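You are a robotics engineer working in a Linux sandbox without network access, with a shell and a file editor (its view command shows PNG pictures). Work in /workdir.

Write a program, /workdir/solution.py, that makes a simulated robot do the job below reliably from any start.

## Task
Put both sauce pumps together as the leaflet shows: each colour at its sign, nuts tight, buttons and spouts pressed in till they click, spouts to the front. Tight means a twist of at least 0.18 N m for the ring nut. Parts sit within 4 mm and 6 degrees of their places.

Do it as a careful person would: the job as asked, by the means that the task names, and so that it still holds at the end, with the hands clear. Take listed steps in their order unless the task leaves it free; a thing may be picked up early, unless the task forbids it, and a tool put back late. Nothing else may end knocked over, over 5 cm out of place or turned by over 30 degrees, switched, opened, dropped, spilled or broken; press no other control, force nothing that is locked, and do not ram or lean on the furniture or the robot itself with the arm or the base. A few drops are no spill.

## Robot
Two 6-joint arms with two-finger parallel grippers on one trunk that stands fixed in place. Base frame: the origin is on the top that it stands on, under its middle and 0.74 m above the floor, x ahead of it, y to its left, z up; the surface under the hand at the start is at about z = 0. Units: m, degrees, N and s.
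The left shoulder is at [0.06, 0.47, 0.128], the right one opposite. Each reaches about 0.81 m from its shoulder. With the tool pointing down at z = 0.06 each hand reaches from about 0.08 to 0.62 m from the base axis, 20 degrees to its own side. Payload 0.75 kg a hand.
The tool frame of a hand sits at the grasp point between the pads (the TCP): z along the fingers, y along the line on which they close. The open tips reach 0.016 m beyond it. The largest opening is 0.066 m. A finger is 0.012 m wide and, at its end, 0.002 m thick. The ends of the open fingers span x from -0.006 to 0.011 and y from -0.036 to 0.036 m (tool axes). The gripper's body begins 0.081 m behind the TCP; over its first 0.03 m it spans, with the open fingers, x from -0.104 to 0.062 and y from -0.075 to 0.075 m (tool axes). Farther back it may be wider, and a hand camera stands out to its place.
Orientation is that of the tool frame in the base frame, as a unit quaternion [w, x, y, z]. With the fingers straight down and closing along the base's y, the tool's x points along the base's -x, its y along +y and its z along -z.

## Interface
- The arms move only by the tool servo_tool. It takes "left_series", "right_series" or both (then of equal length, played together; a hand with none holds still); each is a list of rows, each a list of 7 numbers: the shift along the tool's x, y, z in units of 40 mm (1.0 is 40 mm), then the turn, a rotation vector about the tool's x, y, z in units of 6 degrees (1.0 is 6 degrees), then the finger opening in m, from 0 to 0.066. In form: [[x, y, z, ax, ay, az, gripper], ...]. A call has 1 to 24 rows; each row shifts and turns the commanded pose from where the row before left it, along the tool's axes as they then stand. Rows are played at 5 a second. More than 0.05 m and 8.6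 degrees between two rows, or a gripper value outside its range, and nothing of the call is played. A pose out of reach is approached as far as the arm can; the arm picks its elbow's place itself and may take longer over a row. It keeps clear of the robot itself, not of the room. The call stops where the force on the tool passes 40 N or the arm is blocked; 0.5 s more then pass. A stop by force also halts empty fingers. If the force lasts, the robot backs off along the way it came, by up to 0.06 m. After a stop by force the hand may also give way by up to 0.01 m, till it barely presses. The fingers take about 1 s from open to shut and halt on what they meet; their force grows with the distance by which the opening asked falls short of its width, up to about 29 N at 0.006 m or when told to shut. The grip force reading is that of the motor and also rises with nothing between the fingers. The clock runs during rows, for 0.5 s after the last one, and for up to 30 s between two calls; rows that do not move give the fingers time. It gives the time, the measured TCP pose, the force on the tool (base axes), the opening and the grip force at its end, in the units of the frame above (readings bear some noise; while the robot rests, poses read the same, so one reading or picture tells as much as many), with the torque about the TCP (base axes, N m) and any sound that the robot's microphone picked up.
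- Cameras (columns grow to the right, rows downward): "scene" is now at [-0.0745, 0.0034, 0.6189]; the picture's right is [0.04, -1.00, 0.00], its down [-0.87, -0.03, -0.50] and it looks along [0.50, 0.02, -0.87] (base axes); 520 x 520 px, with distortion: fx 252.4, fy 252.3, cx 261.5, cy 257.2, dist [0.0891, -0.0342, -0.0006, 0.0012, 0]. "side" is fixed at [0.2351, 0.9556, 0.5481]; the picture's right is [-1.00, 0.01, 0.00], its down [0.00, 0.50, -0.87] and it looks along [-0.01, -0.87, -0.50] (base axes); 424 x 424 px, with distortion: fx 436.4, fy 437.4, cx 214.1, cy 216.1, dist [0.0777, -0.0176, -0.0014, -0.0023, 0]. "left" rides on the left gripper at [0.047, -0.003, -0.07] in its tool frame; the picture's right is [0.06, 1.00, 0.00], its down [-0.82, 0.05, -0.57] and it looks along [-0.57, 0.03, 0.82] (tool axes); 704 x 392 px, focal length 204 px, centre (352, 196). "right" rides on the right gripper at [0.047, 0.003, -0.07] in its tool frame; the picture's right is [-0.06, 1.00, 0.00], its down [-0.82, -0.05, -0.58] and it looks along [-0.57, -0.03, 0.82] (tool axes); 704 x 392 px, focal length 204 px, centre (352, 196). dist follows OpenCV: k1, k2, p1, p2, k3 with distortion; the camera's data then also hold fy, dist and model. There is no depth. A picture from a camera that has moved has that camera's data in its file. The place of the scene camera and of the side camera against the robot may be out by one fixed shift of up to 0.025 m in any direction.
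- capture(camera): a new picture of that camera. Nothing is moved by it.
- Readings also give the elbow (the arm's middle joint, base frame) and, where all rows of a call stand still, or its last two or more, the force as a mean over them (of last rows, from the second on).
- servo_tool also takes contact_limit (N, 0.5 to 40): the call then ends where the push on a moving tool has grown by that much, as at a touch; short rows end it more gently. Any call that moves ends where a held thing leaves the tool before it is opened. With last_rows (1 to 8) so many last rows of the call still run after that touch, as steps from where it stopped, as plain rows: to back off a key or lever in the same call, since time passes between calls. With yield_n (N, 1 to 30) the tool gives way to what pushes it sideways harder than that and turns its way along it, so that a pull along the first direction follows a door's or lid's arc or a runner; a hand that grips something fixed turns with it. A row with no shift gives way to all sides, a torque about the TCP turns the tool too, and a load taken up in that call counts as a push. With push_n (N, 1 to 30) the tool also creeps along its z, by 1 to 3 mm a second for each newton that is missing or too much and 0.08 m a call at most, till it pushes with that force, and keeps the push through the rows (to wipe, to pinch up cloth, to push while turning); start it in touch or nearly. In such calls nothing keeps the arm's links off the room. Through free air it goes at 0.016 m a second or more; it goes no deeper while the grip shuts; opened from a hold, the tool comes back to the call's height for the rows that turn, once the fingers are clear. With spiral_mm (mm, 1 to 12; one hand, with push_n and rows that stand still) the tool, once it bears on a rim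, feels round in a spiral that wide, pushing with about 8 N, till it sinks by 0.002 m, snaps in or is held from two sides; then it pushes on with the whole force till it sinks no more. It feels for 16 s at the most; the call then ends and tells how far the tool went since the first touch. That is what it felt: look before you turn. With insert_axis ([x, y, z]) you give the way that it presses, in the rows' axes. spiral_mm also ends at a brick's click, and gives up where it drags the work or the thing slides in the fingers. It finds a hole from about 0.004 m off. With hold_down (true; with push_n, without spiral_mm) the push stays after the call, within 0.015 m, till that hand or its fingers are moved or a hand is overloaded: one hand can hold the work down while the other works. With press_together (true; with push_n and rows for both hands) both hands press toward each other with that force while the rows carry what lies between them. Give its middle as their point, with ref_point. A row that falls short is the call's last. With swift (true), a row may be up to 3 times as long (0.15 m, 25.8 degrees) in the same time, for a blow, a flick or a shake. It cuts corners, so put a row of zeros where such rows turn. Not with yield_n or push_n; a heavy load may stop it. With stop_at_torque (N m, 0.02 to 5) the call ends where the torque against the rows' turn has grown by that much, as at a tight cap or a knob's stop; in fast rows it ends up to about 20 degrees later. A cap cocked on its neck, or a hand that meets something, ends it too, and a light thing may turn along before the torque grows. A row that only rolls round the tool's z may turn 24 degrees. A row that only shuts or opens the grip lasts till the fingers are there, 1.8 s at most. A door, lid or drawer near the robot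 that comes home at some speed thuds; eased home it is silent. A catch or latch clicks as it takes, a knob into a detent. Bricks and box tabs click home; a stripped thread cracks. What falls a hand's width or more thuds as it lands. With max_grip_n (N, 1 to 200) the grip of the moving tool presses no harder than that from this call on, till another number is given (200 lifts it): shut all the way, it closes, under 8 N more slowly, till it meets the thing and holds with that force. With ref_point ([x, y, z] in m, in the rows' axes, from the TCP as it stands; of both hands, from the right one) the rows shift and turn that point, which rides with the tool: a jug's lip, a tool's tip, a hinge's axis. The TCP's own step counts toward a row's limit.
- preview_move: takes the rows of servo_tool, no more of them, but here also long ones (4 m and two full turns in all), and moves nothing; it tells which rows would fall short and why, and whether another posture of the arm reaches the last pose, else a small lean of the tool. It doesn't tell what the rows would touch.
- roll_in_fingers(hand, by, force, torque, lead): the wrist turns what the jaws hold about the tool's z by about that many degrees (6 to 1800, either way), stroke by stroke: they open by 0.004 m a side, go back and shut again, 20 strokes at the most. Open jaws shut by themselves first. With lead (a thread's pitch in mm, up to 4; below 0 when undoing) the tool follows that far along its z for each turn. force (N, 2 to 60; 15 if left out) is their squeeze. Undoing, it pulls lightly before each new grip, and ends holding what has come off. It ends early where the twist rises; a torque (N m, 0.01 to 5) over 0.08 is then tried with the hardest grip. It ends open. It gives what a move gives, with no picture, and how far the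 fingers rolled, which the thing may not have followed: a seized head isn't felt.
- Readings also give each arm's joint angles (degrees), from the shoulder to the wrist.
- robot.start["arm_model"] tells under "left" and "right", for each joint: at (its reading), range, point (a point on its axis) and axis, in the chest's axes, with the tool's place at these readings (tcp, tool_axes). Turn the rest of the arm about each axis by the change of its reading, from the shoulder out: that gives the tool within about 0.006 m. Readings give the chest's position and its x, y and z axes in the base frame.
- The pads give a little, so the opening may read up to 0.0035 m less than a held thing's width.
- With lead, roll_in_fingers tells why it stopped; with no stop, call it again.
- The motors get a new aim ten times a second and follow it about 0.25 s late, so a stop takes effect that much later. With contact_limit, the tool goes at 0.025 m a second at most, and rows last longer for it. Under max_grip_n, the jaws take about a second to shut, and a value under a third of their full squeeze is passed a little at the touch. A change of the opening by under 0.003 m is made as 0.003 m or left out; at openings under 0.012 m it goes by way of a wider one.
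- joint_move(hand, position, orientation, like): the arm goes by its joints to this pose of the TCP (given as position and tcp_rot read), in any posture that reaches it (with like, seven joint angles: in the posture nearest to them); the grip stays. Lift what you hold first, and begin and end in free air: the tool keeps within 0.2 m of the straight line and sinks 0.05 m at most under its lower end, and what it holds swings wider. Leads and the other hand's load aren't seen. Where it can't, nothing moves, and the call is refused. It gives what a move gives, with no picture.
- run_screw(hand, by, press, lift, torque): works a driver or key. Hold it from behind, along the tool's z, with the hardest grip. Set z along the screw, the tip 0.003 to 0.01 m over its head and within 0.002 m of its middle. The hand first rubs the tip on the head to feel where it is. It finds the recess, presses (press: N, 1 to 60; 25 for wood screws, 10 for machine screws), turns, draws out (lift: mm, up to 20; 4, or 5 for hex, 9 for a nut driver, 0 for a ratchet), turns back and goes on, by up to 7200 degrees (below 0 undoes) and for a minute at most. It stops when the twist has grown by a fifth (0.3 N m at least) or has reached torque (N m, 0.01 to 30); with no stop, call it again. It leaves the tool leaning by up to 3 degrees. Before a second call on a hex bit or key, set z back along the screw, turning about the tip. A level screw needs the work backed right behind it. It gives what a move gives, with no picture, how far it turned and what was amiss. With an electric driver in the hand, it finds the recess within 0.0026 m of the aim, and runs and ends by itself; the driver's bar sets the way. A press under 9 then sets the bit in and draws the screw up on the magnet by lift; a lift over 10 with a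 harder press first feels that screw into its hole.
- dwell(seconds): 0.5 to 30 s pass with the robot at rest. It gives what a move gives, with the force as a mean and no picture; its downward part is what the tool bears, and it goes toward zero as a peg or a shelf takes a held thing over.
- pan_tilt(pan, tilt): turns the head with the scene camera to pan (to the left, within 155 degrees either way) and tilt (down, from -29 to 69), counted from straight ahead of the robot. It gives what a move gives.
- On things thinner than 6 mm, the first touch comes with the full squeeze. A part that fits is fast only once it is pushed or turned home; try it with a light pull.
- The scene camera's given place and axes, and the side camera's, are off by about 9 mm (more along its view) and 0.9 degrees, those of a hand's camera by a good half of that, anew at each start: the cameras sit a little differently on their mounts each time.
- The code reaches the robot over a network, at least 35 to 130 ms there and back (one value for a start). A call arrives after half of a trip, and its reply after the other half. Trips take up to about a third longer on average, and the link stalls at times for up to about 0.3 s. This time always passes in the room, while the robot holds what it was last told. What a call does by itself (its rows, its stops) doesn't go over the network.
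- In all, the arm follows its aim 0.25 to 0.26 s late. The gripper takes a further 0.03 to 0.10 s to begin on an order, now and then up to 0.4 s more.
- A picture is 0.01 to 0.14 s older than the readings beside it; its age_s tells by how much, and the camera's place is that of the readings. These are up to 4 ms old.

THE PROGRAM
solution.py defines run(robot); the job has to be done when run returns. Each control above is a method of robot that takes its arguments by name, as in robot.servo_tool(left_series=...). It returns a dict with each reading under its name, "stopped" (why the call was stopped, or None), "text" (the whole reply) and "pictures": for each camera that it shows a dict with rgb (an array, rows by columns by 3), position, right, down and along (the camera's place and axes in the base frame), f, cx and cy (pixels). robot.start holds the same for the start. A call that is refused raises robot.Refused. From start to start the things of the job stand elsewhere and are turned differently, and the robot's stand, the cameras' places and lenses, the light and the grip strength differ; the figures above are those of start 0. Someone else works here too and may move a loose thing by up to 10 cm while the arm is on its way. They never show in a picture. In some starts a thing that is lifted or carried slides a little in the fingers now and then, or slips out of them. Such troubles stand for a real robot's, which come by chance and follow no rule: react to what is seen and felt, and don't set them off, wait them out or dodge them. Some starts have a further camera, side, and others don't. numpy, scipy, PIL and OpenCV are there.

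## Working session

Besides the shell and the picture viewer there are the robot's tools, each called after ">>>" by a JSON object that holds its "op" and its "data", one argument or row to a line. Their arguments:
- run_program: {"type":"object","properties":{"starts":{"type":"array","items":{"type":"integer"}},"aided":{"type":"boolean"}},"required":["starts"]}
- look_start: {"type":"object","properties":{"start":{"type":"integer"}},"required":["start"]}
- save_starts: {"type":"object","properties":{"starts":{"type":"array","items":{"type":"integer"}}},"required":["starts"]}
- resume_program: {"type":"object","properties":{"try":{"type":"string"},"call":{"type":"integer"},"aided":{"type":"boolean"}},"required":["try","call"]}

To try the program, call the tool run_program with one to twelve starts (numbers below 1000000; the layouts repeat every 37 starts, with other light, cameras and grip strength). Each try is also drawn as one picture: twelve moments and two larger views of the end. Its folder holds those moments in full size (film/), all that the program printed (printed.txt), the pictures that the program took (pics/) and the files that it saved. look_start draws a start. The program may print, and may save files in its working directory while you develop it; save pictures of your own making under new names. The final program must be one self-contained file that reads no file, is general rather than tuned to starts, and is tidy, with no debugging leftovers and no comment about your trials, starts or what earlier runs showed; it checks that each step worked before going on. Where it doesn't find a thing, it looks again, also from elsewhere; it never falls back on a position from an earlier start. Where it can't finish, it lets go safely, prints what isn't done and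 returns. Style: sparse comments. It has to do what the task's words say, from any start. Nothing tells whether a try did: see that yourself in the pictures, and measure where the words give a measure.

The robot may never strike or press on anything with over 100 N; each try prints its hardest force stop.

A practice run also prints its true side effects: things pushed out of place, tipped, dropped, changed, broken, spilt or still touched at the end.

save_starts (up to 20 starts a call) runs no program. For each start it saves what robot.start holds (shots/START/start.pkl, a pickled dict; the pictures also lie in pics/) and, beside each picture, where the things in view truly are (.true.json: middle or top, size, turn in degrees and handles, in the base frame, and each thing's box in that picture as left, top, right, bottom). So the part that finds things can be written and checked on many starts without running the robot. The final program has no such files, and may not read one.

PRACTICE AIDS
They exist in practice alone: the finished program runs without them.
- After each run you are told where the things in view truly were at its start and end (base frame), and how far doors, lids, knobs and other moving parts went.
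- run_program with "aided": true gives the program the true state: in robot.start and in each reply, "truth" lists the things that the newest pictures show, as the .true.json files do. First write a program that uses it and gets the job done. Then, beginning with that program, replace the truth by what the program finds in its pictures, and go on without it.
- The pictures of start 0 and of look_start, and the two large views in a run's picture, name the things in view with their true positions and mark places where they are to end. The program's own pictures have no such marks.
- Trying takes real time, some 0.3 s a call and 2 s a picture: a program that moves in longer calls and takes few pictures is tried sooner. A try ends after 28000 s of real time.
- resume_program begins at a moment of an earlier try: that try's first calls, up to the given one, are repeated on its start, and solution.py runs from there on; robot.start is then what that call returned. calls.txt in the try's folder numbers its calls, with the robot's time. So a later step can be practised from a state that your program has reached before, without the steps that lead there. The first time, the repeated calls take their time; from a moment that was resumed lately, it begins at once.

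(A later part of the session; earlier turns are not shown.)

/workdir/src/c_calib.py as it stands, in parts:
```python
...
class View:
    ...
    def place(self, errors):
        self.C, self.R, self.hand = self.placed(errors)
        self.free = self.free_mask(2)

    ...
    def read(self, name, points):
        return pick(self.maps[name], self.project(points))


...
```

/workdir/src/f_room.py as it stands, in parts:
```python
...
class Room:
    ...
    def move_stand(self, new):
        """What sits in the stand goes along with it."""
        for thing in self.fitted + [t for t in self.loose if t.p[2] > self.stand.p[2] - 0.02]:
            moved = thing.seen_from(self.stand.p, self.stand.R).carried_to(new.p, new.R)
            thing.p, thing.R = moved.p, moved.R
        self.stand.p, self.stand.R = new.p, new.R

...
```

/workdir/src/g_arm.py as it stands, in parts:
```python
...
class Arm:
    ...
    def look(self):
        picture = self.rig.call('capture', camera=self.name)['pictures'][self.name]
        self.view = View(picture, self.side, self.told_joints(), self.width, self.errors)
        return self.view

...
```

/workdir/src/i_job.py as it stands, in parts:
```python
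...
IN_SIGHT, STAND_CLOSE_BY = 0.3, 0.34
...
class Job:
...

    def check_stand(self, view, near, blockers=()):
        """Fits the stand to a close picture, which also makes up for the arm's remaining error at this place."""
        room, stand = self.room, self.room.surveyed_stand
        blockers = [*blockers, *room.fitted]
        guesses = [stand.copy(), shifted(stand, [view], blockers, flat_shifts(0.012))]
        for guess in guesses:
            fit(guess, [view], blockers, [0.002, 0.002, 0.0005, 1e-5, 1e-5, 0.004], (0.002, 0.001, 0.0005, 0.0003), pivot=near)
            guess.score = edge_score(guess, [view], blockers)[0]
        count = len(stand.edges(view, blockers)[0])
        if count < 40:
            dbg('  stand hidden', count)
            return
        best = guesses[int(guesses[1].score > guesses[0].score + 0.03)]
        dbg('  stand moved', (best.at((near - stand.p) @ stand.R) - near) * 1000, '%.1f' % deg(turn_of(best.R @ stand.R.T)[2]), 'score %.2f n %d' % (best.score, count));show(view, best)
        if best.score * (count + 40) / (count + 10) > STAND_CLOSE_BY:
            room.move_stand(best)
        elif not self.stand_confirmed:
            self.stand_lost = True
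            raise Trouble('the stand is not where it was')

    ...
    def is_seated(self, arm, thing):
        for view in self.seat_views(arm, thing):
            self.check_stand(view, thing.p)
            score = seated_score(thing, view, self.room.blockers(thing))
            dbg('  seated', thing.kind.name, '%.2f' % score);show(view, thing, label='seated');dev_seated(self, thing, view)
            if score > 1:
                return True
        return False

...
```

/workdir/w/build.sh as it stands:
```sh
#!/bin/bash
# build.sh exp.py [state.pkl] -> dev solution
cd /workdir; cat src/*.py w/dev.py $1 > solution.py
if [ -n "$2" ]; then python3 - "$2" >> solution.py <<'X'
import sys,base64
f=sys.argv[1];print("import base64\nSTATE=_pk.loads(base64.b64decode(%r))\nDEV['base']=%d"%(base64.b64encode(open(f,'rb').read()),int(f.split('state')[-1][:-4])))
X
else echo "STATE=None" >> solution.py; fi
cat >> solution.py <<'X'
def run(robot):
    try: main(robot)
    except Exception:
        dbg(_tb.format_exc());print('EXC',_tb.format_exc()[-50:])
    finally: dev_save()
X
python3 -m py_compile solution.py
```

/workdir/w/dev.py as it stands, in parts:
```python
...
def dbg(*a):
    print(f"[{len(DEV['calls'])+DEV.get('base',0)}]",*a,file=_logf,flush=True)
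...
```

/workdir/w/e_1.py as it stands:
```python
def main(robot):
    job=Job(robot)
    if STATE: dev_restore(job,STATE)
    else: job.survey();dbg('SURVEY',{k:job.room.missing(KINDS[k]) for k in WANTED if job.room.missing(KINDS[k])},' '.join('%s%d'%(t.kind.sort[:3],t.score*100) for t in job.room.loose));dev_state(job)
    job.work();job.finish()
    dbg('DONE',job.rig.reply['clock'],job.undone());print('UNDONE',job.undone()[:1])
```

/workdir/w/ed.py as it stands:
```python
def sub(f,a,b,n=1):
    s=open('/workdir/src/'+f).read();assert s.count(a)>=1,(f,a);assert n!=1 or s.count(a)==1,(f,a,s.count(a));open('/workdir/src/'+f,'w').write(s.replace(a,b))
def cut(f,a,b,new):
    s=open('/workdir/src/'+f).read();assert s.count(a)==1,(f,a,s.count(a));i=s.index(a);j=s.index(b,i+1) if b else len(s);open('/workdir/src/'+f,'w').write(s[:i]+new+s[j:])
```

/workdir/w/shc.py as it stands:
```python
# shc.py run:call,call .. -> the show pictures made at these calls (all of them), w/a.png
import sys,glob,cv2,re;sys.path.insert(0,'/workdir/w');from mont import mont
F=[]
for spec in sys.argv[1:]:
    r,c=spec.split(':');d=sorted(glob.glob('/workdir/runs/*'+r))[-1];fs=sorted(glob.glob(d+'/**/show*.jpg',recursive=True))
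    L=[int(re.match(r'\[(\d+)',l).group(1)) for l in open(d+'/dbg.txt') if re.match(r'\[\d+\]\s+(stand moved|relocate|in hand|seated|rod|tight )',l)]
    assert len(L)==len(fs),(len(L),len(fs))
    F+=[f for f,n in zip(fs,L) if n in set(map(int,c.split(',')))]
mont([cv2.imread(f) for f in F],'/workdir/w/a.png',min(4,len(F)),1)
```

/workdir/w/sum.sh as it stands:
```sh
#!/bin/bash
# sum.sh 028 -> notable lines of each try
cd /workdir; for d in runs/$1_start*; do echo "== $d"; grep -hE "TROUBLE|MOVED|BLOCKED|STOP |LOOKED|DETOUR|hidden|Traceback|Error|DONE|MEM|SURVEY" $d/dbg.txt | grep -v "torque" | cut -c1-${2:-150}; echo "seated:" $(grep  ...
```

```bash
cd /workdir && sed -n 290,560p src/i_job.py; cat w/dev.py
```

```text
        for nudge in (0 * UP, 0 * UP, *circle(4) * 0.0017):
            R = self.line_up(arm, seat, R, nudge)
            if sort == 'ball':
                return
            inside = self.sink(arm, seat, R)
            if sort in CLICKING and seat.colour and (inside or self.rig.clicks > clicks):
                inside = self.press(arm, clicks)
            if inside:
                return
            dbg('  BLOCKED')
            rise = seat.entry[2] + HOVER - self.in_room(arm).p[2]
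            arm.lift(rise) if rise > 0.02 else self.lower(arm, seat.entry[2] + HOVER)
            self.inspect(arm, rise=0.009)
        raise Trouble(f'the {arm.held.kind.name} does not go in')

    def let_go(self, arm):
        self.check_hold(arm)
        thing = self.in_room(arm)
        arm.grip(open_for(thing, 0.012))
        arm.held = thing.pattern = None
        arm.lift(0.055)
        return thing

    def fit_part(self, arm, seat):
        self.enter(arm, seat)
        thing = self.let_go(arm)
        thing.p, thing.R = seat.home, swing(thing.R[:, 2], UP) @ thing.R
        self.room.fitted.append(thing)
        self.pumps[seat.colour][thing.kind.sort] = thing
        if not self.is_seated(arm, thing):
            self.room.fitted.remove(self.pumps[seat.colour].pop(thing.kind.sort))
            raise Trouble(f'the {thing.kind.name} does not show in its seat')

    def set_down(self, arm, seat):
        if seat.base is self.room.stand:
            self.enter(arm, seat)
        else:
            R = self.level(arm, seat, self.offer(arm, seat))
            arm.glide(seat.entry + HOVER * UP - R @ arm.held.p, R, 0.006)
            arm.hone(arm.held.p, seat.entry + 0.003 * UP, R, 0.003, 0.002)
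            self.inspect(arm)
            self.lower(arm, seat.entry[2] - 0.001)
            dbg('  set down', (self.in_room(arm).p - seat.entry) * 1000, 'tilt %.0f' % between(R[:, 2], -UP))
        thing = self.let_go(arm)
        thing.p[2], thing.R = seat.home[2], seat.axes[np.einsum('nij,ij->n', seat.axes, thing.R).argmax()]
        self.room.loose.append(thing)
        self.relocate(thing, arm.look())

    def tighten(self, colour):
        """Screws a nut down in long strokes with a light grip, and twists it tight with a firm one."""
        stand, nut = self.room.stand, self.pumps[colour]['nut']
        spot = Stand.NECKS[colour] + 0.022 * UP
        arm = min(self.arms, key=lambda arm: norm((nut.p - shoulder(arm.side))[:2]))
        R = hand_down(deg(np.arctan2(*(nut.p - shoulder(arm.side))[1::-1])))
        arm.opening = OPEN
        self.go(arm, arm.raised(arm.solve(stand.at(spot) - R @ PAD, R, rad(10)), 0.06))
        self.check_stand(arm.look(), nut.p)
        pivot = stand.at(spot)
        q = arm.solve(pivot - R @ PAD, R, rad(10))
        start, end = free_roll(arm, q, self.room.fixed)[::-arm.side]
        arm.follow(arm.sweep([arm.raised(q, 0.03)], 0.008))
        arm.hone(PAD, pivot + 0.03 * UP, R, 0.002, 0.005)
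        arm.glide(pivot - R @ PAD, R, 0.008)
        dbg('tighten', colour, arm.name, (arm.at(PAD) - pivot) * 1000, deg(arm.q), deg([start, end]))
        if norm(arm.at(PAD) - pivot) > 0.009:
            raise Trouble('the fingers do not come down beside the nut')
        turned, tight = 0.0, False
        while not tight and turned < rad(1800):
            arm.roll(np.r_[q[:5], start], pivot)
            miss = arm.hone(PAD, pivot, arm.pose[1], 0.001, 0.002)
            arm.grip(0.0, 8)
            if self.has_nut(arm):
                pitch = THREAD_PITCH * abs(end - start) / (2 * np.pi)
                stopped = arm.roll(np.r_[arm.q[:5], end], pivot, pitch, rad(7), stop_at_torque=0.13)
                dbg('  stroke', '%.0f' % deg(turned + abs(arm.q[5] - start)), miss * 1000, (arm.at(PAD) - pivot) * 1000, arm.reading('moment'), 'width %.1f tilt %.1f' % (arm.width * 1000, between(arm.pose[1][:, 2], -UP)))
                tight = stopped and self.cinch(arm)
            turned += max(abs(arm.q[5] - start), rad(120))
            arm.grip(OPEN)
            arm.anchor()
        arm.lift(0.06)
        view = arm.look()
        self.check_stand(view, nut.p)
        heights = np.arange(-0.002, 0.013, 0.001)
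        nut.p = stand.at(Stand.NECKS[colour] + TIGHT_NUT * UP)
        scores = edge_score(nut, [view], [], heights[:, None] * UP)
        dbg('  tight', tight, scores);show(view, nut, label='tight');dev_seated(self, nut, view)
        if not tight or heights[scores.argmax()] > 0.0035:
            nut.p = nut.p + heights[scores.argmax()] * UP
            raise Trouble(f'the {colour} pump\'s nut is not down and tight')
        self.pumps[colour]['twist'] = nut

    def has_nut(self, arm):
        return abs(arm.width + 0.001 - GRIPS['nut'][1]) < 0.004

    def cinch(self, arm):
        """Twists on with a firm grip. Returns whether the nut is tight."""
        if self.has_nut(arm):
            arm.grip(0.0)
        for _ in range(12):
            if not self.has_nut(arm) or arm.servo([[0, 0, 0, 0, 0, 0.2, 0.0]]):
                break
            dbg('    cinch %.1f %.2f' % (deg(arm.q[5]), arm.reading('moment')[2]))
            if arm.reading('moment')[2] > TIGHT_TWIST:
                arm.servo([[0, 0, 0, 0, 0, -0.3, 0.0]])
                return True
        return False

    # ------------------------------------------------------------ deciding

    def seat(self, sort, colour):
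        stand, point = self.room.stand, Stand.NECKS[colour]
        if sort == 'spout':
            return Seat(stand, point + Stand.TO_SOCKET, HEIGHTS[sort], (stand.R @ rz(-np.pi / 2))[None], colour)
        return Seat(stand, point, HEIGHTS[sort], colour=colour, rod=self.pumps[colour].get('plunger'))

    def seats(self, thing):
        sort = thing.kind.sort
        return [self.seat(sort, colour) for colour, pump in self.pumps.items()
                if sort not in pump and thing.kind.name in (sort, f'{colour} {sort}')]

    def spots(self, thing):
        """Free places where a part may wait; a spout stands up only in a socket."""
        if thing.kind.name != 'spout':
            return self.table_spots(thing)
        sockets = [Seat(self.room.stand, seat.point, (SOCKET_TOP, 0.005, 0.002)) for seat in self.seats(thing)]
        return [seat for seat in sockets if all(norm(t.p - seat.home) > 0.02 for t in self.room.loose + [thing])]

    def table_spots(self, thing):
        room = self.room
        points = grid(np.arange(0.1, 0.46, 0.015), np.arange(-0.36, 0.361, 0.015), [room.floor + 0.022]).reshape(-1, 3)
        rims = gap(points - 0.012 * UP, [b for tray in room.trays for b in tray.blocks[:4]])
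        tall = [b for b in room.blocks(thing) if b.middle[2] + b.half[-1] > room.floor + 0.02]
        space = np.where(rims > 0.028, np.minimum(gap(points, tall), 0.11), 0) - 0.1 * np.abs(points[:, 1])
        spots = []
        while len(spots) < 10 and space.max() > 0.02:
            point = points[space.argmax()] * [1, 1, 0]
            space[norm((points - point)[:, :2], axis=1) < 0.08] = 0
            spots.append(Seat(Thing(None, point, np.eye(3)), 0 * UP, [room.floor_at(point) - thing.shape.bottom] * 3))
        return spots

    def carries(self, thing, seats):
        """For each seat, the best way there: cost, hand position, hand axes, arm, seat."""
        options = [(arm, self.blocks(arm, thing)) for arm in self.arms]
        options = [(arm, takes(arm, thing, blocks), blocks) for arm, blocks in options]
        return [min(((*best_carry(arm, thing, ways, seat, blocks), arm, seat) for arm, ways, blocks in options),
                    key=lambda way: way[0]) for seat in seats]

    def righting(self, thing, without=None):
        """The cost of taking a lying part at such a slant that it can be stood up."""
        return min([np.inf] + [cost for arm in self.arms for cost, _, R in takes(arm, thing, self.blocks(arm, without))
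                               if R[:, 2] @ thing.R[:, 2] < -0.55])

    def beds(self, thing, spots):
        """Seats on which a lying part could be laid anew, each with the cost of standing it up from there."""
        beds, middle, rims = [], thing.middle, [b for tray in self.room.trays for b in tray.blocks[:4]]
        for spot, angle in itertools.product(spots, rad(np.arange(0, 360, 30))):
            there = thing.turned(rz(angle), middle).copy(spot.home - [*middle[:2], self.room.floor_at(middle)])
            if gap(there.at(thing.shape.cloud), rims).min() > 0.008:
                beds.append((self.righting(there), Seat(Thing(None, there.p, np.eye(3)), 0 * UP, (0, 0, 0), there.R[None])))
        return sorted(beds, key=lambda bed: bed[0])[:24]

    def detour(self, thing, seat):
        """The best way to set a part down where, and so that, it can be taken on to its seat."""
        best, spots = (np.inf,), self.spots(thing)
        self.room.loose.remove(thing)
        for way in sorted(self.carries(thing, spots), key=lambda way: way[0]):
            if way[0] < best[0]:
                _, p, R, arm, spot = way
                there = thing.put(spot.home, puts(arm, thing.seen_from(p, R), spot, self.blocks(arm))[1] @ R.T @ thing.R)
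                onward = self.carries(there, [seat])[0][0]
                best = min(best, (way[0] + (onward if upright(thing) else min(onward, 4)), *way[1:]), key=lambda way: way[0])
        if best[0] > 8 and not upright(thing) and (beds := self.beds(thing, spots)):
            for (onward, _), way in zip(beds, self.carries(thing, [bed for _, bed in beds])):
                best = min(best, (way[0] + onward + 5, *way[1:]), key=lambda way: way[0])
        self.room.loose.append(thing)
        return best

    def plan(self, sort):
        """The next carry: parts are matched to pumps for the least trouble, and the hardest goes first."""
        things = [t for t in self.room.loose if t.kind.sort == sort]
        if not things:
            raise Trouble(f'a {sort} is not in sight')
        for thing in things:
            if sort == 'spring' and not upright(thing):
                either = min(thing, thing.turned(rz(np.pi), thing.middle), key=lambda end: self.righting(end, thing))
                thing.p, thing.R = either.p, either.R
        ways = {(thing, way[4].colour): way for thing in things for way in self.carries(thing, self.seats(thing))}
        matches = [pairs for pairs in itertools.combinations(ways, len(things)) if len(set(itertools.chain(*pairs))) == 2 * len(pairs)]
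        match = min(matches, key=lambda pairs: sum(min(ways[pair][0], 20) for pair in pairs))
        thing, colour = max(match, key=lambda pair: ways[pair][0])
        way = ways[thing, colour]
        if way[0] > DETOUR and sort != 'ball':
            other = self.detour(thing, way[4])
            dbg('DETOUR?', '%.1f %.1f' % (way[0], other[0]))
            way = other if other[0] + DETOUR < way[0] else way
        dbg('STEP', sort, colour, '%.1f' % way[0], [round(float(w[0]), 1) for w in ways.values()])
        if not np.isfinite(way[0]):
            raise Trouble(f'there is no way to bring the {thing.kind.name}')
        return thing, *way[1:]

    def nearest(self, arm, seats):
        """The seat that the held part is brought to most easily, or None."""
        costs = [puts(arm, arm.held, seat, self.blocks(arm), SLACK)[0] for seat in seats]
        return seats[np.argmin(costs)] if np.isfinite(costs).any() else None

    def advance(self, step, colour):
        if step == 'twist':
            return self.tighten(colour)
        arm = next((arm for arm in self.arms if arm.held), None)
        if arm:
            seats = self.seats(arm.held) if self.failures % 2 or step in ('ball', 'spout') else []
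            seat = self.nearest(arm, seats) or self.nearest(arm, self.spots(arm.held))
            if not seat:
                raise Trouble(f'there is no place for the {arm.held.kind.name}')
        else:
            thing, p, R, arm, seat = self.plan(step)
            self.take(arm, thing, p, R)
        if arm.held:
            (self.fit_part if seat.colour else self.set_down)(arm, seat)

    def withdraw(self):
        for arm in self.arms:
            if arm.held:
                with contextlib.suppress(Trouble):
                    self.check_hold(arm)
            if arm.pose[0][2] < 0.25:
                arm.lift(0.05)

    def recover(self):
        self.withdraw()
        if self.stand_lost or not any(arm.held for arm in self.arms):
            self.look_around()

    def undone(self):
        return [(step, colour) for step in STEPS for colour, pump in self.pumps.items() if step not in pump]

    def work(self):
        troubled = False
        for _ in range(70):
            left = self.undone()
            if not left or self.failures > 3:
                return
            try:
                if troubled:
                    self.recover()
                troubled = False
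                self.advance(*left[0])
            except Trouble as trouble:
                print('Trying again:', trouble);dbg('TROUBLE', trouble)
                troubled, self.failures = True, self.failures + 1
            if self.undone() != left:
                self.failures, self.stand_confirmed = 0, False;dev_state(self)

    def finish(self):
        """Sets down what is still held and takes the hands clear."""
        for arm in self.arms:
            for places in (self.spots, self.table_spots, self.table_spots):
                with contextlib.suppress(Trouble):
                    if self.undone():
                        self.withdraw()
                    if arm.held and (spot := self.nearest(arm, places(arm.held))):
                        self.set_down(arm, spot)
            with contextlib.suppress(Trouble):
                self.go(arm, REST)


# ---- development harness
import pickle as _pk, time as _tm, traceback as _tb
np.set_printoptions(precision=2,suppress=True,linewidth=200)
DEV={'calls':[],'views':[],'notes':[]}
_logf=open('dbg.txt','w')
def dbg(*a):
    print(f"[{len(DEV['calls'])+DEV.get('base',0)}]",*a,file=_logf,flush=True)
_call0=Rig.call
def _call(self,tool,**k):
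    r=_call0(self,tool,**k)
    DEV['calls'].append((tool,k,{a:b for a,b in r.items() if a not in('pictures','text')}))
    if r.get('stopped'): dbg('  STOP',tool,r['stopped'][:150])
    ex={a:b for a,b in r.items() if a not in self.robot.start and a not in('taken',) and 'joints allow' not in a}
    ex={a:b for a,b in ex.items() if 'mean' not in a and a!='truth'}
    if ex: dbg('  EXTRA',ex)
    return r
Rig.call=_call
_look0=Arm.look
def _look(self,*a,**k):
    v=_look0(self,*a,**k);v.n=len(DEV['views']);v.call=len(DEV['calls']);v.truth=DEV['calls'][-1][2].get('truth');v.held=self.held and (self.held.kind.name,self.held.p,self.held.R);DEV['views'].append({a:b for a,b in v.__dict__.items() if a in('side','q','opening','f','centre','size','told','C','R','n','call','truth','tag','hand','held')})
    return v
Arm.look=_look
def dev_save():
    import resource;dbg('MEM',resource.getrusage(0).ru_maxrss//1024,'CPU %.0f'%_tm.process_time())
    _pk.dump(DEV,open('log.pkl','wb'))
_shots=[]
def show(v,*things,label=''):
    t=things[0];c=t.at(t.kind.core) if t.kind else t.p;u=v.project(c);s=2 if t.kind else 1;w,h=(352,300)
    if not t.kind: u=np.array([352,120.])
    u=np.clip(u,[88,75],[616,317]) if t.kind else u
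    M=np.array([[-s,0,w/2+s*u[0]],[0,-s,h/2+s*u[1]]]);im=cv2.warpAffine(np.ascontiguousarray(v.rgb[:,:,::-1]),M,(w,h),flags=cv2.INTER_CUBIC)
    for t in things:
        for q in v.project(t.edges(v,[])[0])@M[:,:2].T+M[:,2]: cv2.circle(im,(int(q[0]*8),int(q[1]*8)),7,(0,255,0),-1,cv2.LINE_AA,3)
    cv2.putText(im,f"{len(_shots)} [{len(DEV['calls'])}] {label}",(3,14),0,.5,(255,255,0),2);cv2.imwrite(f'show{len(_shots):03d}.jpg',im);_shots.append(0)
def dev_state(job):
    rm=job.room
    def enc(t): return None if t is None else (t.kind.name if t.kind else type(t.shape).__name__,t.p,t.R)
    S=dict(off=DEV.get('off'),rows={a.name:a.rows for a in job.arms},stand0=enc(rm.surveyed_stand),arms=[(a.errors,a.opening,a.aim,enc(a.held)) for a in job.arms],stand=enc(rm.stand),floor=rm.floor,trays=[enc(t) for t in rm.trays],
      fixed=[(b.middle,b.half,b.R) for b in rm.fixed],holders=[(b.middle,b.half,b.R) for b in rm.holders],loose=[enc(t) for t in rm.loose],pumps={c:{k:enc(t) for k,t in p.items()} for c,p in job.pumps.items()})
    n=len(DEV['calls'])+DEV.get('base',0);_pk.dump(S,open(f'state{n}.pkl','wb'));dbg('STATE',n)
def dev_restore(job,S):
    def dec(e):
        if e is None: return None
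        return Thing(KINDS[e[0]].shape,e[1],e[2],KINDS[e[0]]) if e[0] in KINDS else Thing(globals()[e[0]](),e[1],e[2])
    for a,(e,o,aim,h) in zip(job.arms,S['arms']): a.errors,a.opening,a.aim,a.held=e,o,aim,dec(h);a.grasped=a.held;a.rows=S.get('rows',{}).get(a.name,0)
    rm=job.room=Room.__new__(Room);rm.stand=dec(S['stand']);rm.stand.score=.5;rm.surveyed_stand=dec(S.get('stand0',S['stand']));rm.floor=S['floor'];rm.trays=[dec(t) for t in S['trays']]
    rm.vacant=[];rm.fixed=[Block(*b) for b in S['fixed']];rm.holders=[Block(*b) for b in S['holders']];rm.loose=[dec(t) for t in S['loose']]
    job.pumps={c:{k:dec(t) for k,t in p.items()} for c,p in S['pumps'].items()};rm.fitted=[t for p in job.pumps.values() for k,t in p.items() if k!='twist']
    for p in job.pumps.values():
        if 'twist' in p: p['twist']=p['nut']
#END_RESTORE
_NM={'barrel':'pump barrel','ball':'valve ball','spring':'pump spring','nut':'ring nut','red button':'red pump button','yellow button':'yellow pump button'}
def _truths():
    T=[c[2]['truth'] for c in DEV['calls'][-40:] if c[2].get('truth')]
    return (T[-1]['things'] if isinstance(T[-1],dict) else T[-1]) if T else []
def _mid(t): return t.at([.0349,0,.0365] if t.kind.name=='spout' else [0,0,(t.shape.height+t.shape.bottom)/2])
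def _true(job,thing):
    T=_truths()
    for t in T:
        if t['name']=='sauce stand': DEV['stand']=t
    if 'stand' not in DEV: return None,None
    off=job.room.stand.p-np.r_[DEV['stand']['centre'][:2],.1257]
    C=[(t,np.array(t['centre'])+off) for t in T if t['name']==_NM.get(thing.kind.name,thing.kind.name)]
    return min(C,key=lambda c:norm(c[1]-_mid(thing))) if C else (None,None)
def dev_error(job,thing):
    t,c=_true(job,thing)
    return '' if t is None else 'ERR %.0f,%.0f,%.0f t%d/%d'%(*((_mid(thing)-c)*1000),between(thing.R[:,2],UP),t['tilt'])
def dev_seated(job,thing,view):
    t,c=_true(job,thing);DEV['views'][-1]['seated']=(thing.kind.name,thing.p,thing.R,job.room.stand.p,job.room.stand.R)
    if t: dbg('   T',t['name'],np.array(t['centre'])*1000,'tilt',t['tilt'],'dyaw %.0f'%((t['yaw']-DEV['stand']['yaw']+180)%360-180),'stand',np.array(DEV['stand']['centre'])*1000,DEV['stand']['yaw'])
```

```bash
cd /workdir && bash w/build.sh w/e_1.py && python3 -m pyflakes solution.py 2>/dev/null | head
```

```text
(no output)
```

>>> {"op": "run_program", "data": {
  "starts": [2,25],
  "aided": true
}}

```text
start 2: the program ran to its end; ended at 1113 s after 563 calls; force stops 0; side effects: none; picture: runs/029_start2/film.png
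truly, at the start (base frame, m): sauce stand middle [0.234, -0.054, 0.071], turned 179.0 degrees; pump barrel middle [0.395, 0.227, 0.054], turned 138.0 degrees; valve ball middle [0.5, 0.361, 0.008], turned 80.0 degrees; pump spring middle [0.379, 0.094, 0.013], turned -180.0 degrees; red plunger middle [0.427, -0.324, 0.04], turned -88.0 degrees; pump barrel middle [0.361, -0.201, 0.054], turned 41.0 degrees; valve ball middle [0.369, -0.329, 0.016], turned 99.0 degrees; pump spring middle [0.304, -0.387, 0.033], turned 161.0 degrees; yellow plunger middle [0.347, 0.332, 0.04], turned 171.0 degrees; ring nut middle [0.273, 0.347, 0.022], turned 6.0 degrees; red pump button middle [0.291, 0.189, 0.022], turned -35.0 degrees; spout middle [0.379, 0.172, 0.044], turned -90.0 degrees; ring nut middle [0.284, -0.227, 0.022], turned -29.0 degrees; yellow pump button middle [0.276, -0.309, 0.022], turned -84.0 degrees; spout middle [0.379, -0.385, 0.044], turned -84.0 degrees; purple parts tray middle [0.331, -0.301, 0.015], turned -84.0 degrees
truly, at the end (base frame, m): sauce stand middle [0.234, -0.053, 0.071], turned 179.0 degrees; pump barrel middle [0.174, -0.067, 0.107], turned 101.0 degrees; valve ball middle [0.174, -0.067, 0.073], turned -25.0 degrees; pump spring middle [0.294, -0.069, 0.096], turned -46.0 degrees; red plunger middle [0.294, -0.069, 0.153], turned -66.0 degrees; pump barrel middle [0.294, -0.069, 0.107], turned 44.0 degrees; valve ball middle [0.294, -0.069, 0.073], turned 163.0 degrees; pump spring middle [0.174, -0.068, 0.096], turned -118.0 degrees; yellow plunger middle [0.174, -0.068, 0.153], turned 118.0 degrees; ring nut middle [0.174, -0.068, 0.143], turned -4.0 degrees; red pump button middle [0.294, -0.069, 0.188], turned -42.0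 degrees; spout middle [0.295, 0.023, 0.162], turned 180.0 degrees; ring nut middle [0.294, -0.069, 0.143], turned 71.0 degrees; yellow pump button middle [0.174, -0.068, 0.188], turned -39.0 degrees; spout middle [0.176, 0.025, 0.162], turned 179.0 degrees; purple parts tray middle [0.33, -0.301, 0.015], turned -84.0 degrees
UNDONE []

start 25: the program ran to its end; ended at 1224 s after 644 calls; force stops 0; side effects: none; picture: runs/029_start25/film.png
truly, at the start (base frame, m): sauce stand middle [0.297, -0.107, 0.071], turned -88.0 degrees; pump barrel middle [0.293, 0.163, 0.054], turned -70.0 degrees; valve ball middle [0.197, 0.095, 0.016], turned 13.0 degrees; pump spring middle [0.376, 0.148, 0.033], turned 7.0 degrees; red plunger middle [0.323, -0.467, 0.04], turned 45.0 degrees; pump barrel middle [0.381, -0.357, 0.054], turned -99.0 degrees; valve ball middle [0.336, -0.242, 0.008], turned 164.0 degrees; pump spring middle [0.351, -0.412, 0.033], turned -102.0 degrees; yellow plunger middle [0.338, 0.259, 0.04], turned -171.0 degrees; ring nut middle [0.211, 0.255, 0.022], turned 9.0 degrees; red pump button middle [0.237, 0.165, 0.022], turned -86.0 degrees; spout middle [0.337, 0.086, 0.044], turned -86.0 degrees; ring nut middle [0.255, -0.351, 0.022], turned -99.0 degrees; yellow pump button middle [0.243, -0.427, 0.022], turned -99.0 degrees; spout middle [0.323, -0.526, 0.044], turned -99.0 degrees; purple parts tray middle [0.298, -0.433, 0.015], turned -99.0 degrees
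truly, at the end (base frame, m): sauce stand middle [0.297, -0.106, 0.071], turned -88.0 degrees; pump barrel middle [0.31, -0.047, 0.107], turned -74.0 degrees; valve ball middle [0.314, -0.165, 0.073], turned -107.0 degrees; pump spring middle [0.31, -0.047, 0.096], turned 1.0 degrees; red plunger middle [0.31, -0.046, 0.153], turned 75.0 degrees; pump barrel middle [0.314, -0.165, 0.107], turned -93.0 degrees; pump spring middle [0.314, -0.165, 0.096], turned -106.0 degrees; yellow plunger middle [0.314, -0.166, 0.153], turned -125.0 degrees; ring nut middle [0.31, -0.046, 0.143], turned 43.0 degrees; red pump button middle [0.31, -0.046, 0.188], turned -87.0 degrees; spout middle [0.218, -0.049, 0.162], turned -88.0 degrees; ring nut middle [0.314, -0.166, 0.143], turned -133.0 degrees; yellow pump button middle [0.314, -0.166, 0.188], turned -107.0 degrees; spout middle [0.222, -0.169, 0.162], turned -88.0 degrees; purple parts tray middle [0.298, -0.433, 0.015], turned -99.0 degrees; grey parts tray middle [0.292, 0.171, 0.015], turned -86.0 degrees
Trying again: the stand is not where it was
UNDONE []
```

```bash
cd /workdir && bash w/sum.sh 029 && grep -n -B8 -A8 "TROUBLE" runs/029_start25/dbg.txt | cut -c1-170; grep -A1 "seated ball" runs/029_start25/dbg.txt
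```

```text
== runs/029_start2
[74] SURVEY {} but69 but76 plu60 plu54 nut55 nut51 bar72 bar65 spo57 spo47 spr53 spr25 bal83 bal53
[155] DETOUR? inf 6.5
[563] DONE 1113.0 []
[563] MEM 373 CPU 67
seated: bar2.32 bar2.58 bal2.00 bal2.13 spr2.29 spr2.19 plu1.61 plu2.10 nut2.46 nut2.25 but2.44 but2.29 spo1.60 spo1.79
stand min: 0.46,146 0.47,108 0.51,54 0.52,151 seeks 0
== runs/029_start25
[74] SURVEY {} but69 but76 plu63 plu60 nut62 nut59 bar73 bar67 spo50 spo43 spr54 spr43 bal80 bal56
[230]   stand hidden 36
[487] DETOUR? inf 1.7
[537] TROUBLE the stand is not where it was
[611] LOOKED 33 {}
[644] DONE 1224.4 []
[644] MEM 385 CPU 66
seated: bar2.46 bar2.61 bal1.47 bal1.55 spr1.51 spr2.14 plu1.46 plu1.63 nut2.38 nut2.55 but2.38 but2.31 spo2.02
stand min: 0.20,106 0.41,116 0.43,169 0.44,82 seeks 0
256-[528]   sunk [-0.48  0.19 -7.2 ] [ 0.4 -1.  -0.1]
257-[529]   press 6 [ 258.01 -169.23  125.5 ] [ 4.1  6.1 12. ] [ 0.04  0.63  0.4   0.02 -0.18  0.02]
258-[530]   press 10 [ 257.82 -169.22  125.35] [ 3.   5.9 16.7] [-0.01  0.63  0.43  0.12 -0.2  -0.11]
259-[531]   press 14 [ 256.87 -169.51  123.99] [ 4.   8.  16.2] [-0.    0.64  0.7   0.26 -0.34 -0.06]
260-[532]   press 18 [ 256.45 -169.83  120.18] [ 4.   8.7 18.1] [ 0.03  1.06  0.92  0.25 -0.51 -0.1 ]
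261-[533]   EXTRA {'heard': 'snap'}
262-[533]   press 22 [ 256.68 -170.1   118.42] [ 7.7 10.4 20.2] [ 0.08  1.28  0.99  0.09 -0.58 -0.01]
263-[537]   stand moved [ 0.3  -0.18 -0.01] 0.1 score 0.20 n 106
264:[537] TROUBLE the stand is not where it was
265-[537] STATE 537
266-[611] LOOKED 33 {}
267-[611] STEP spout red 0.9 [0.9]
268-[611] take right spout tilt 8 [ 0.26 -0.05  0.13] 
269-[614]   relocate [-0.26 -1.1   0.02] score 0.45
270-[619]   miss [-0.25 -0.89  0.48] width 9.6 ERR -3,-0,3 t0/5
271-[622]   in hand [-0.26 -0.09  0.03] [-0.11 -0.17 -0.26] score 0.35 width 9.6 ERR -1,1,3 t0/5
272-[625]   in hand [-0.27 -0.03  0.03] [ 0.09 -0.16  0.48] score 0.36 width 9.6 ERR 1,-0,3 t2/7
[138]   seated ball 1.47
[138]    T valve ball [311. -46.  73.] tilt 115 dyaw -156 stand [ 297. -107.   71.] -88.0
--
[157]   seated ball 1.55
[157]    T valve ball [ 314. -166.   73.] tilt 55 dyaw -17 stand [ 297. -107.   71.] -88.0
```

```bash
cd /workdir && python3 w/shc.py 029_start25:537 && sed -n 225,256p runs/029_start25/dbg.txt | cut -c1-170
```

```text
[482]   in hand [-0.02 -0.06 -0.  ] [ 0.04 -0.58 -0.  ] score 0.46 width 36.2 ERR -1,-0,1 t3/3
[482]   sunk [ 0.16 -0.58 -9.01] [ 0.  -0.7  2.6]
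[483]   EXTRA {'heard': 'snap'}
[483]   press 6 [ 315.57 -166.19  174.18] [ 4.4  4.1 16.2] [ 0.    0.09  0.07  0.04 -0.04 -0.  ]
[487]   stand moved [ 0.51  0.4  -0.29] -0.0 score 0.56 n 188
[487]   seated yellow button 2.31
[487]    T yellow pump button [ 314. -166.  188.] tilt 0 dyaw -19 stand [ 297. -106.   71.] -88.0
[487] STATE 487
[487] DETOUR? inf 1.7
[487] STEP spout red 1.7 [1.8, 1.8, inf, inf]
[487] take left spout tilt 23 [0.37 0.09 0.01] 
[492]   relocate [-0.46  0.28 -0.03] score 0.52
[496]   miss [-0.54 -0.51  0.25] width 9.6 ERR -0,1,1 t1/1
[499]   in hand [-0.09 -0.06  0.03] [-0.08 -0.06 -0.11] score 0.35 width 9.6 ERR -1,1,0 t1/2
[502]   in hand [ 0.16  0.36 -0.1 ] [-0.62  0.01 -1.17] score 0.50 width 9.6 ERR -1,-1,1 t15/14
[502]   stand moved [-0.07 -1.55 -0.18] -0.1 score 0.62 n 180
[504]   hone [0.27 0.25 1.86] lean 0.3
[505]   in hand [ 0.19  0.16 -0.07] [-0.32  0.04 -1.04] score 0.34 width 9.6 ERR -0,1,0 t0/2
[507]   in hand [ 0.05 -0.1  -0.02] [-0.23  0.07 -0.47] score 0.27 width 9.6 ERR -0,0,-0 t1/3
[507]   sunk [ 0.29  0.08 -9.82] [ 1.1 -1.9 -1.3]
[510]   relocate [ 0.6  -0.21  0.04] score 0.47
[510] STEP spout yellow 1.8 [inf, 1.8, 0.9, 0.9]
[510] take right spout tilt 2 [ 0.36 -0.53  0.01] 
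[514]   relocate [-0.46 -1.03 -0.02] score 0.51
[517]   miss [ 0.66 -0.27 -0.28] width 9.6 ERR 1,2,1 t2/1
[520]   in hand [-0.23 -0.13 -0.  ] [-0.02 -0.3   0.03] score 0.33 width 9.6 ERR 1,1,1 t2/2
[522]   in hand [-0.17 -0.16 -0.  ] [-0.05 -0.23  0.26] score 0.30 width 9.6 ERR 0,2,-0 t7/8
[522]   stand moved [ 0.   -0.51  0.21] 0.1 score 0.43 n 169
[525]   hone [0.05 0.07 1.31] lean 0.1
[526]   in hand [-0.15 -0.26 -0.  ] [-0.09 -0.2   0.45] score 0.29 width 9.6 ERR -0,1,-0 t0/2
[528]   in hand [-0.04 -0.16 -0.  ] [-0.06 -0.03  0.09] score 0.30 width 9.6 ERR 0,1,-1 t1/2
[528]   sunk [-0.48  0.19 -7.2 ] [ 0.4 -1.  -0.1]
```

View /workdir/w/a.png

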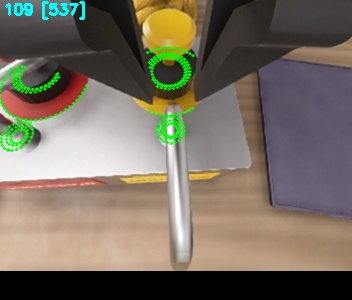

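```bash
cd /workdir && cat > /tmp/e.py <<'X'
exec(open('w/ed.py').read())
sub('i_job.py','''    def check_stand(self, view, near, blockers=()):
        """Fits the stand to a close picture, which also makes up for the arm's remaining error at this place."""
''','''    def fit_stand(self, view, near, blockers=()):
        """Fits the stand to a close picture, which also makes up for the arm's remaining error at this place.

        Returns False if the picture shows that the stand has gone from there."""
''')
sub('i_job.py','''            dbg('  stand hidden', count)
            return
''','''            dbg('  stand hidden', count)
            return True
''')
sub('i_job.py','''        if best.score * (count + 40) / (count + 10) > STAND_CLOSE_BY:
            room.move_stand(best)
        elif not self.stand_confirmed:
            self.stand_lost = True
''','''        if best.score * (count + 40) / (count + 10) < STAND_CLOSE_BY:
            return False
        room.move_stand(best)
        return True

    def check_stand(self, view, near, blockers=()):
        if not self.fit_stand(view, near, blockers) and not self.stand_confirmed:
            self.stand_lost = True
''')
sub('i_job.py','''            self.check_stand(view, thing.p)
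            score = seated''','''            self.fit_stand(view, thing.p)
            score = seated''')
sub('i_job.py','''        view = arm.look()
        self.check_stand(view, nut.p)
        heights''','''        view = arm.look()
        self.fit_stand(view, nut.p)
        heights''')
X
python3 /tmp/e.py && bash w/build.sh w/e_1.py
```

```text
(no output)
```

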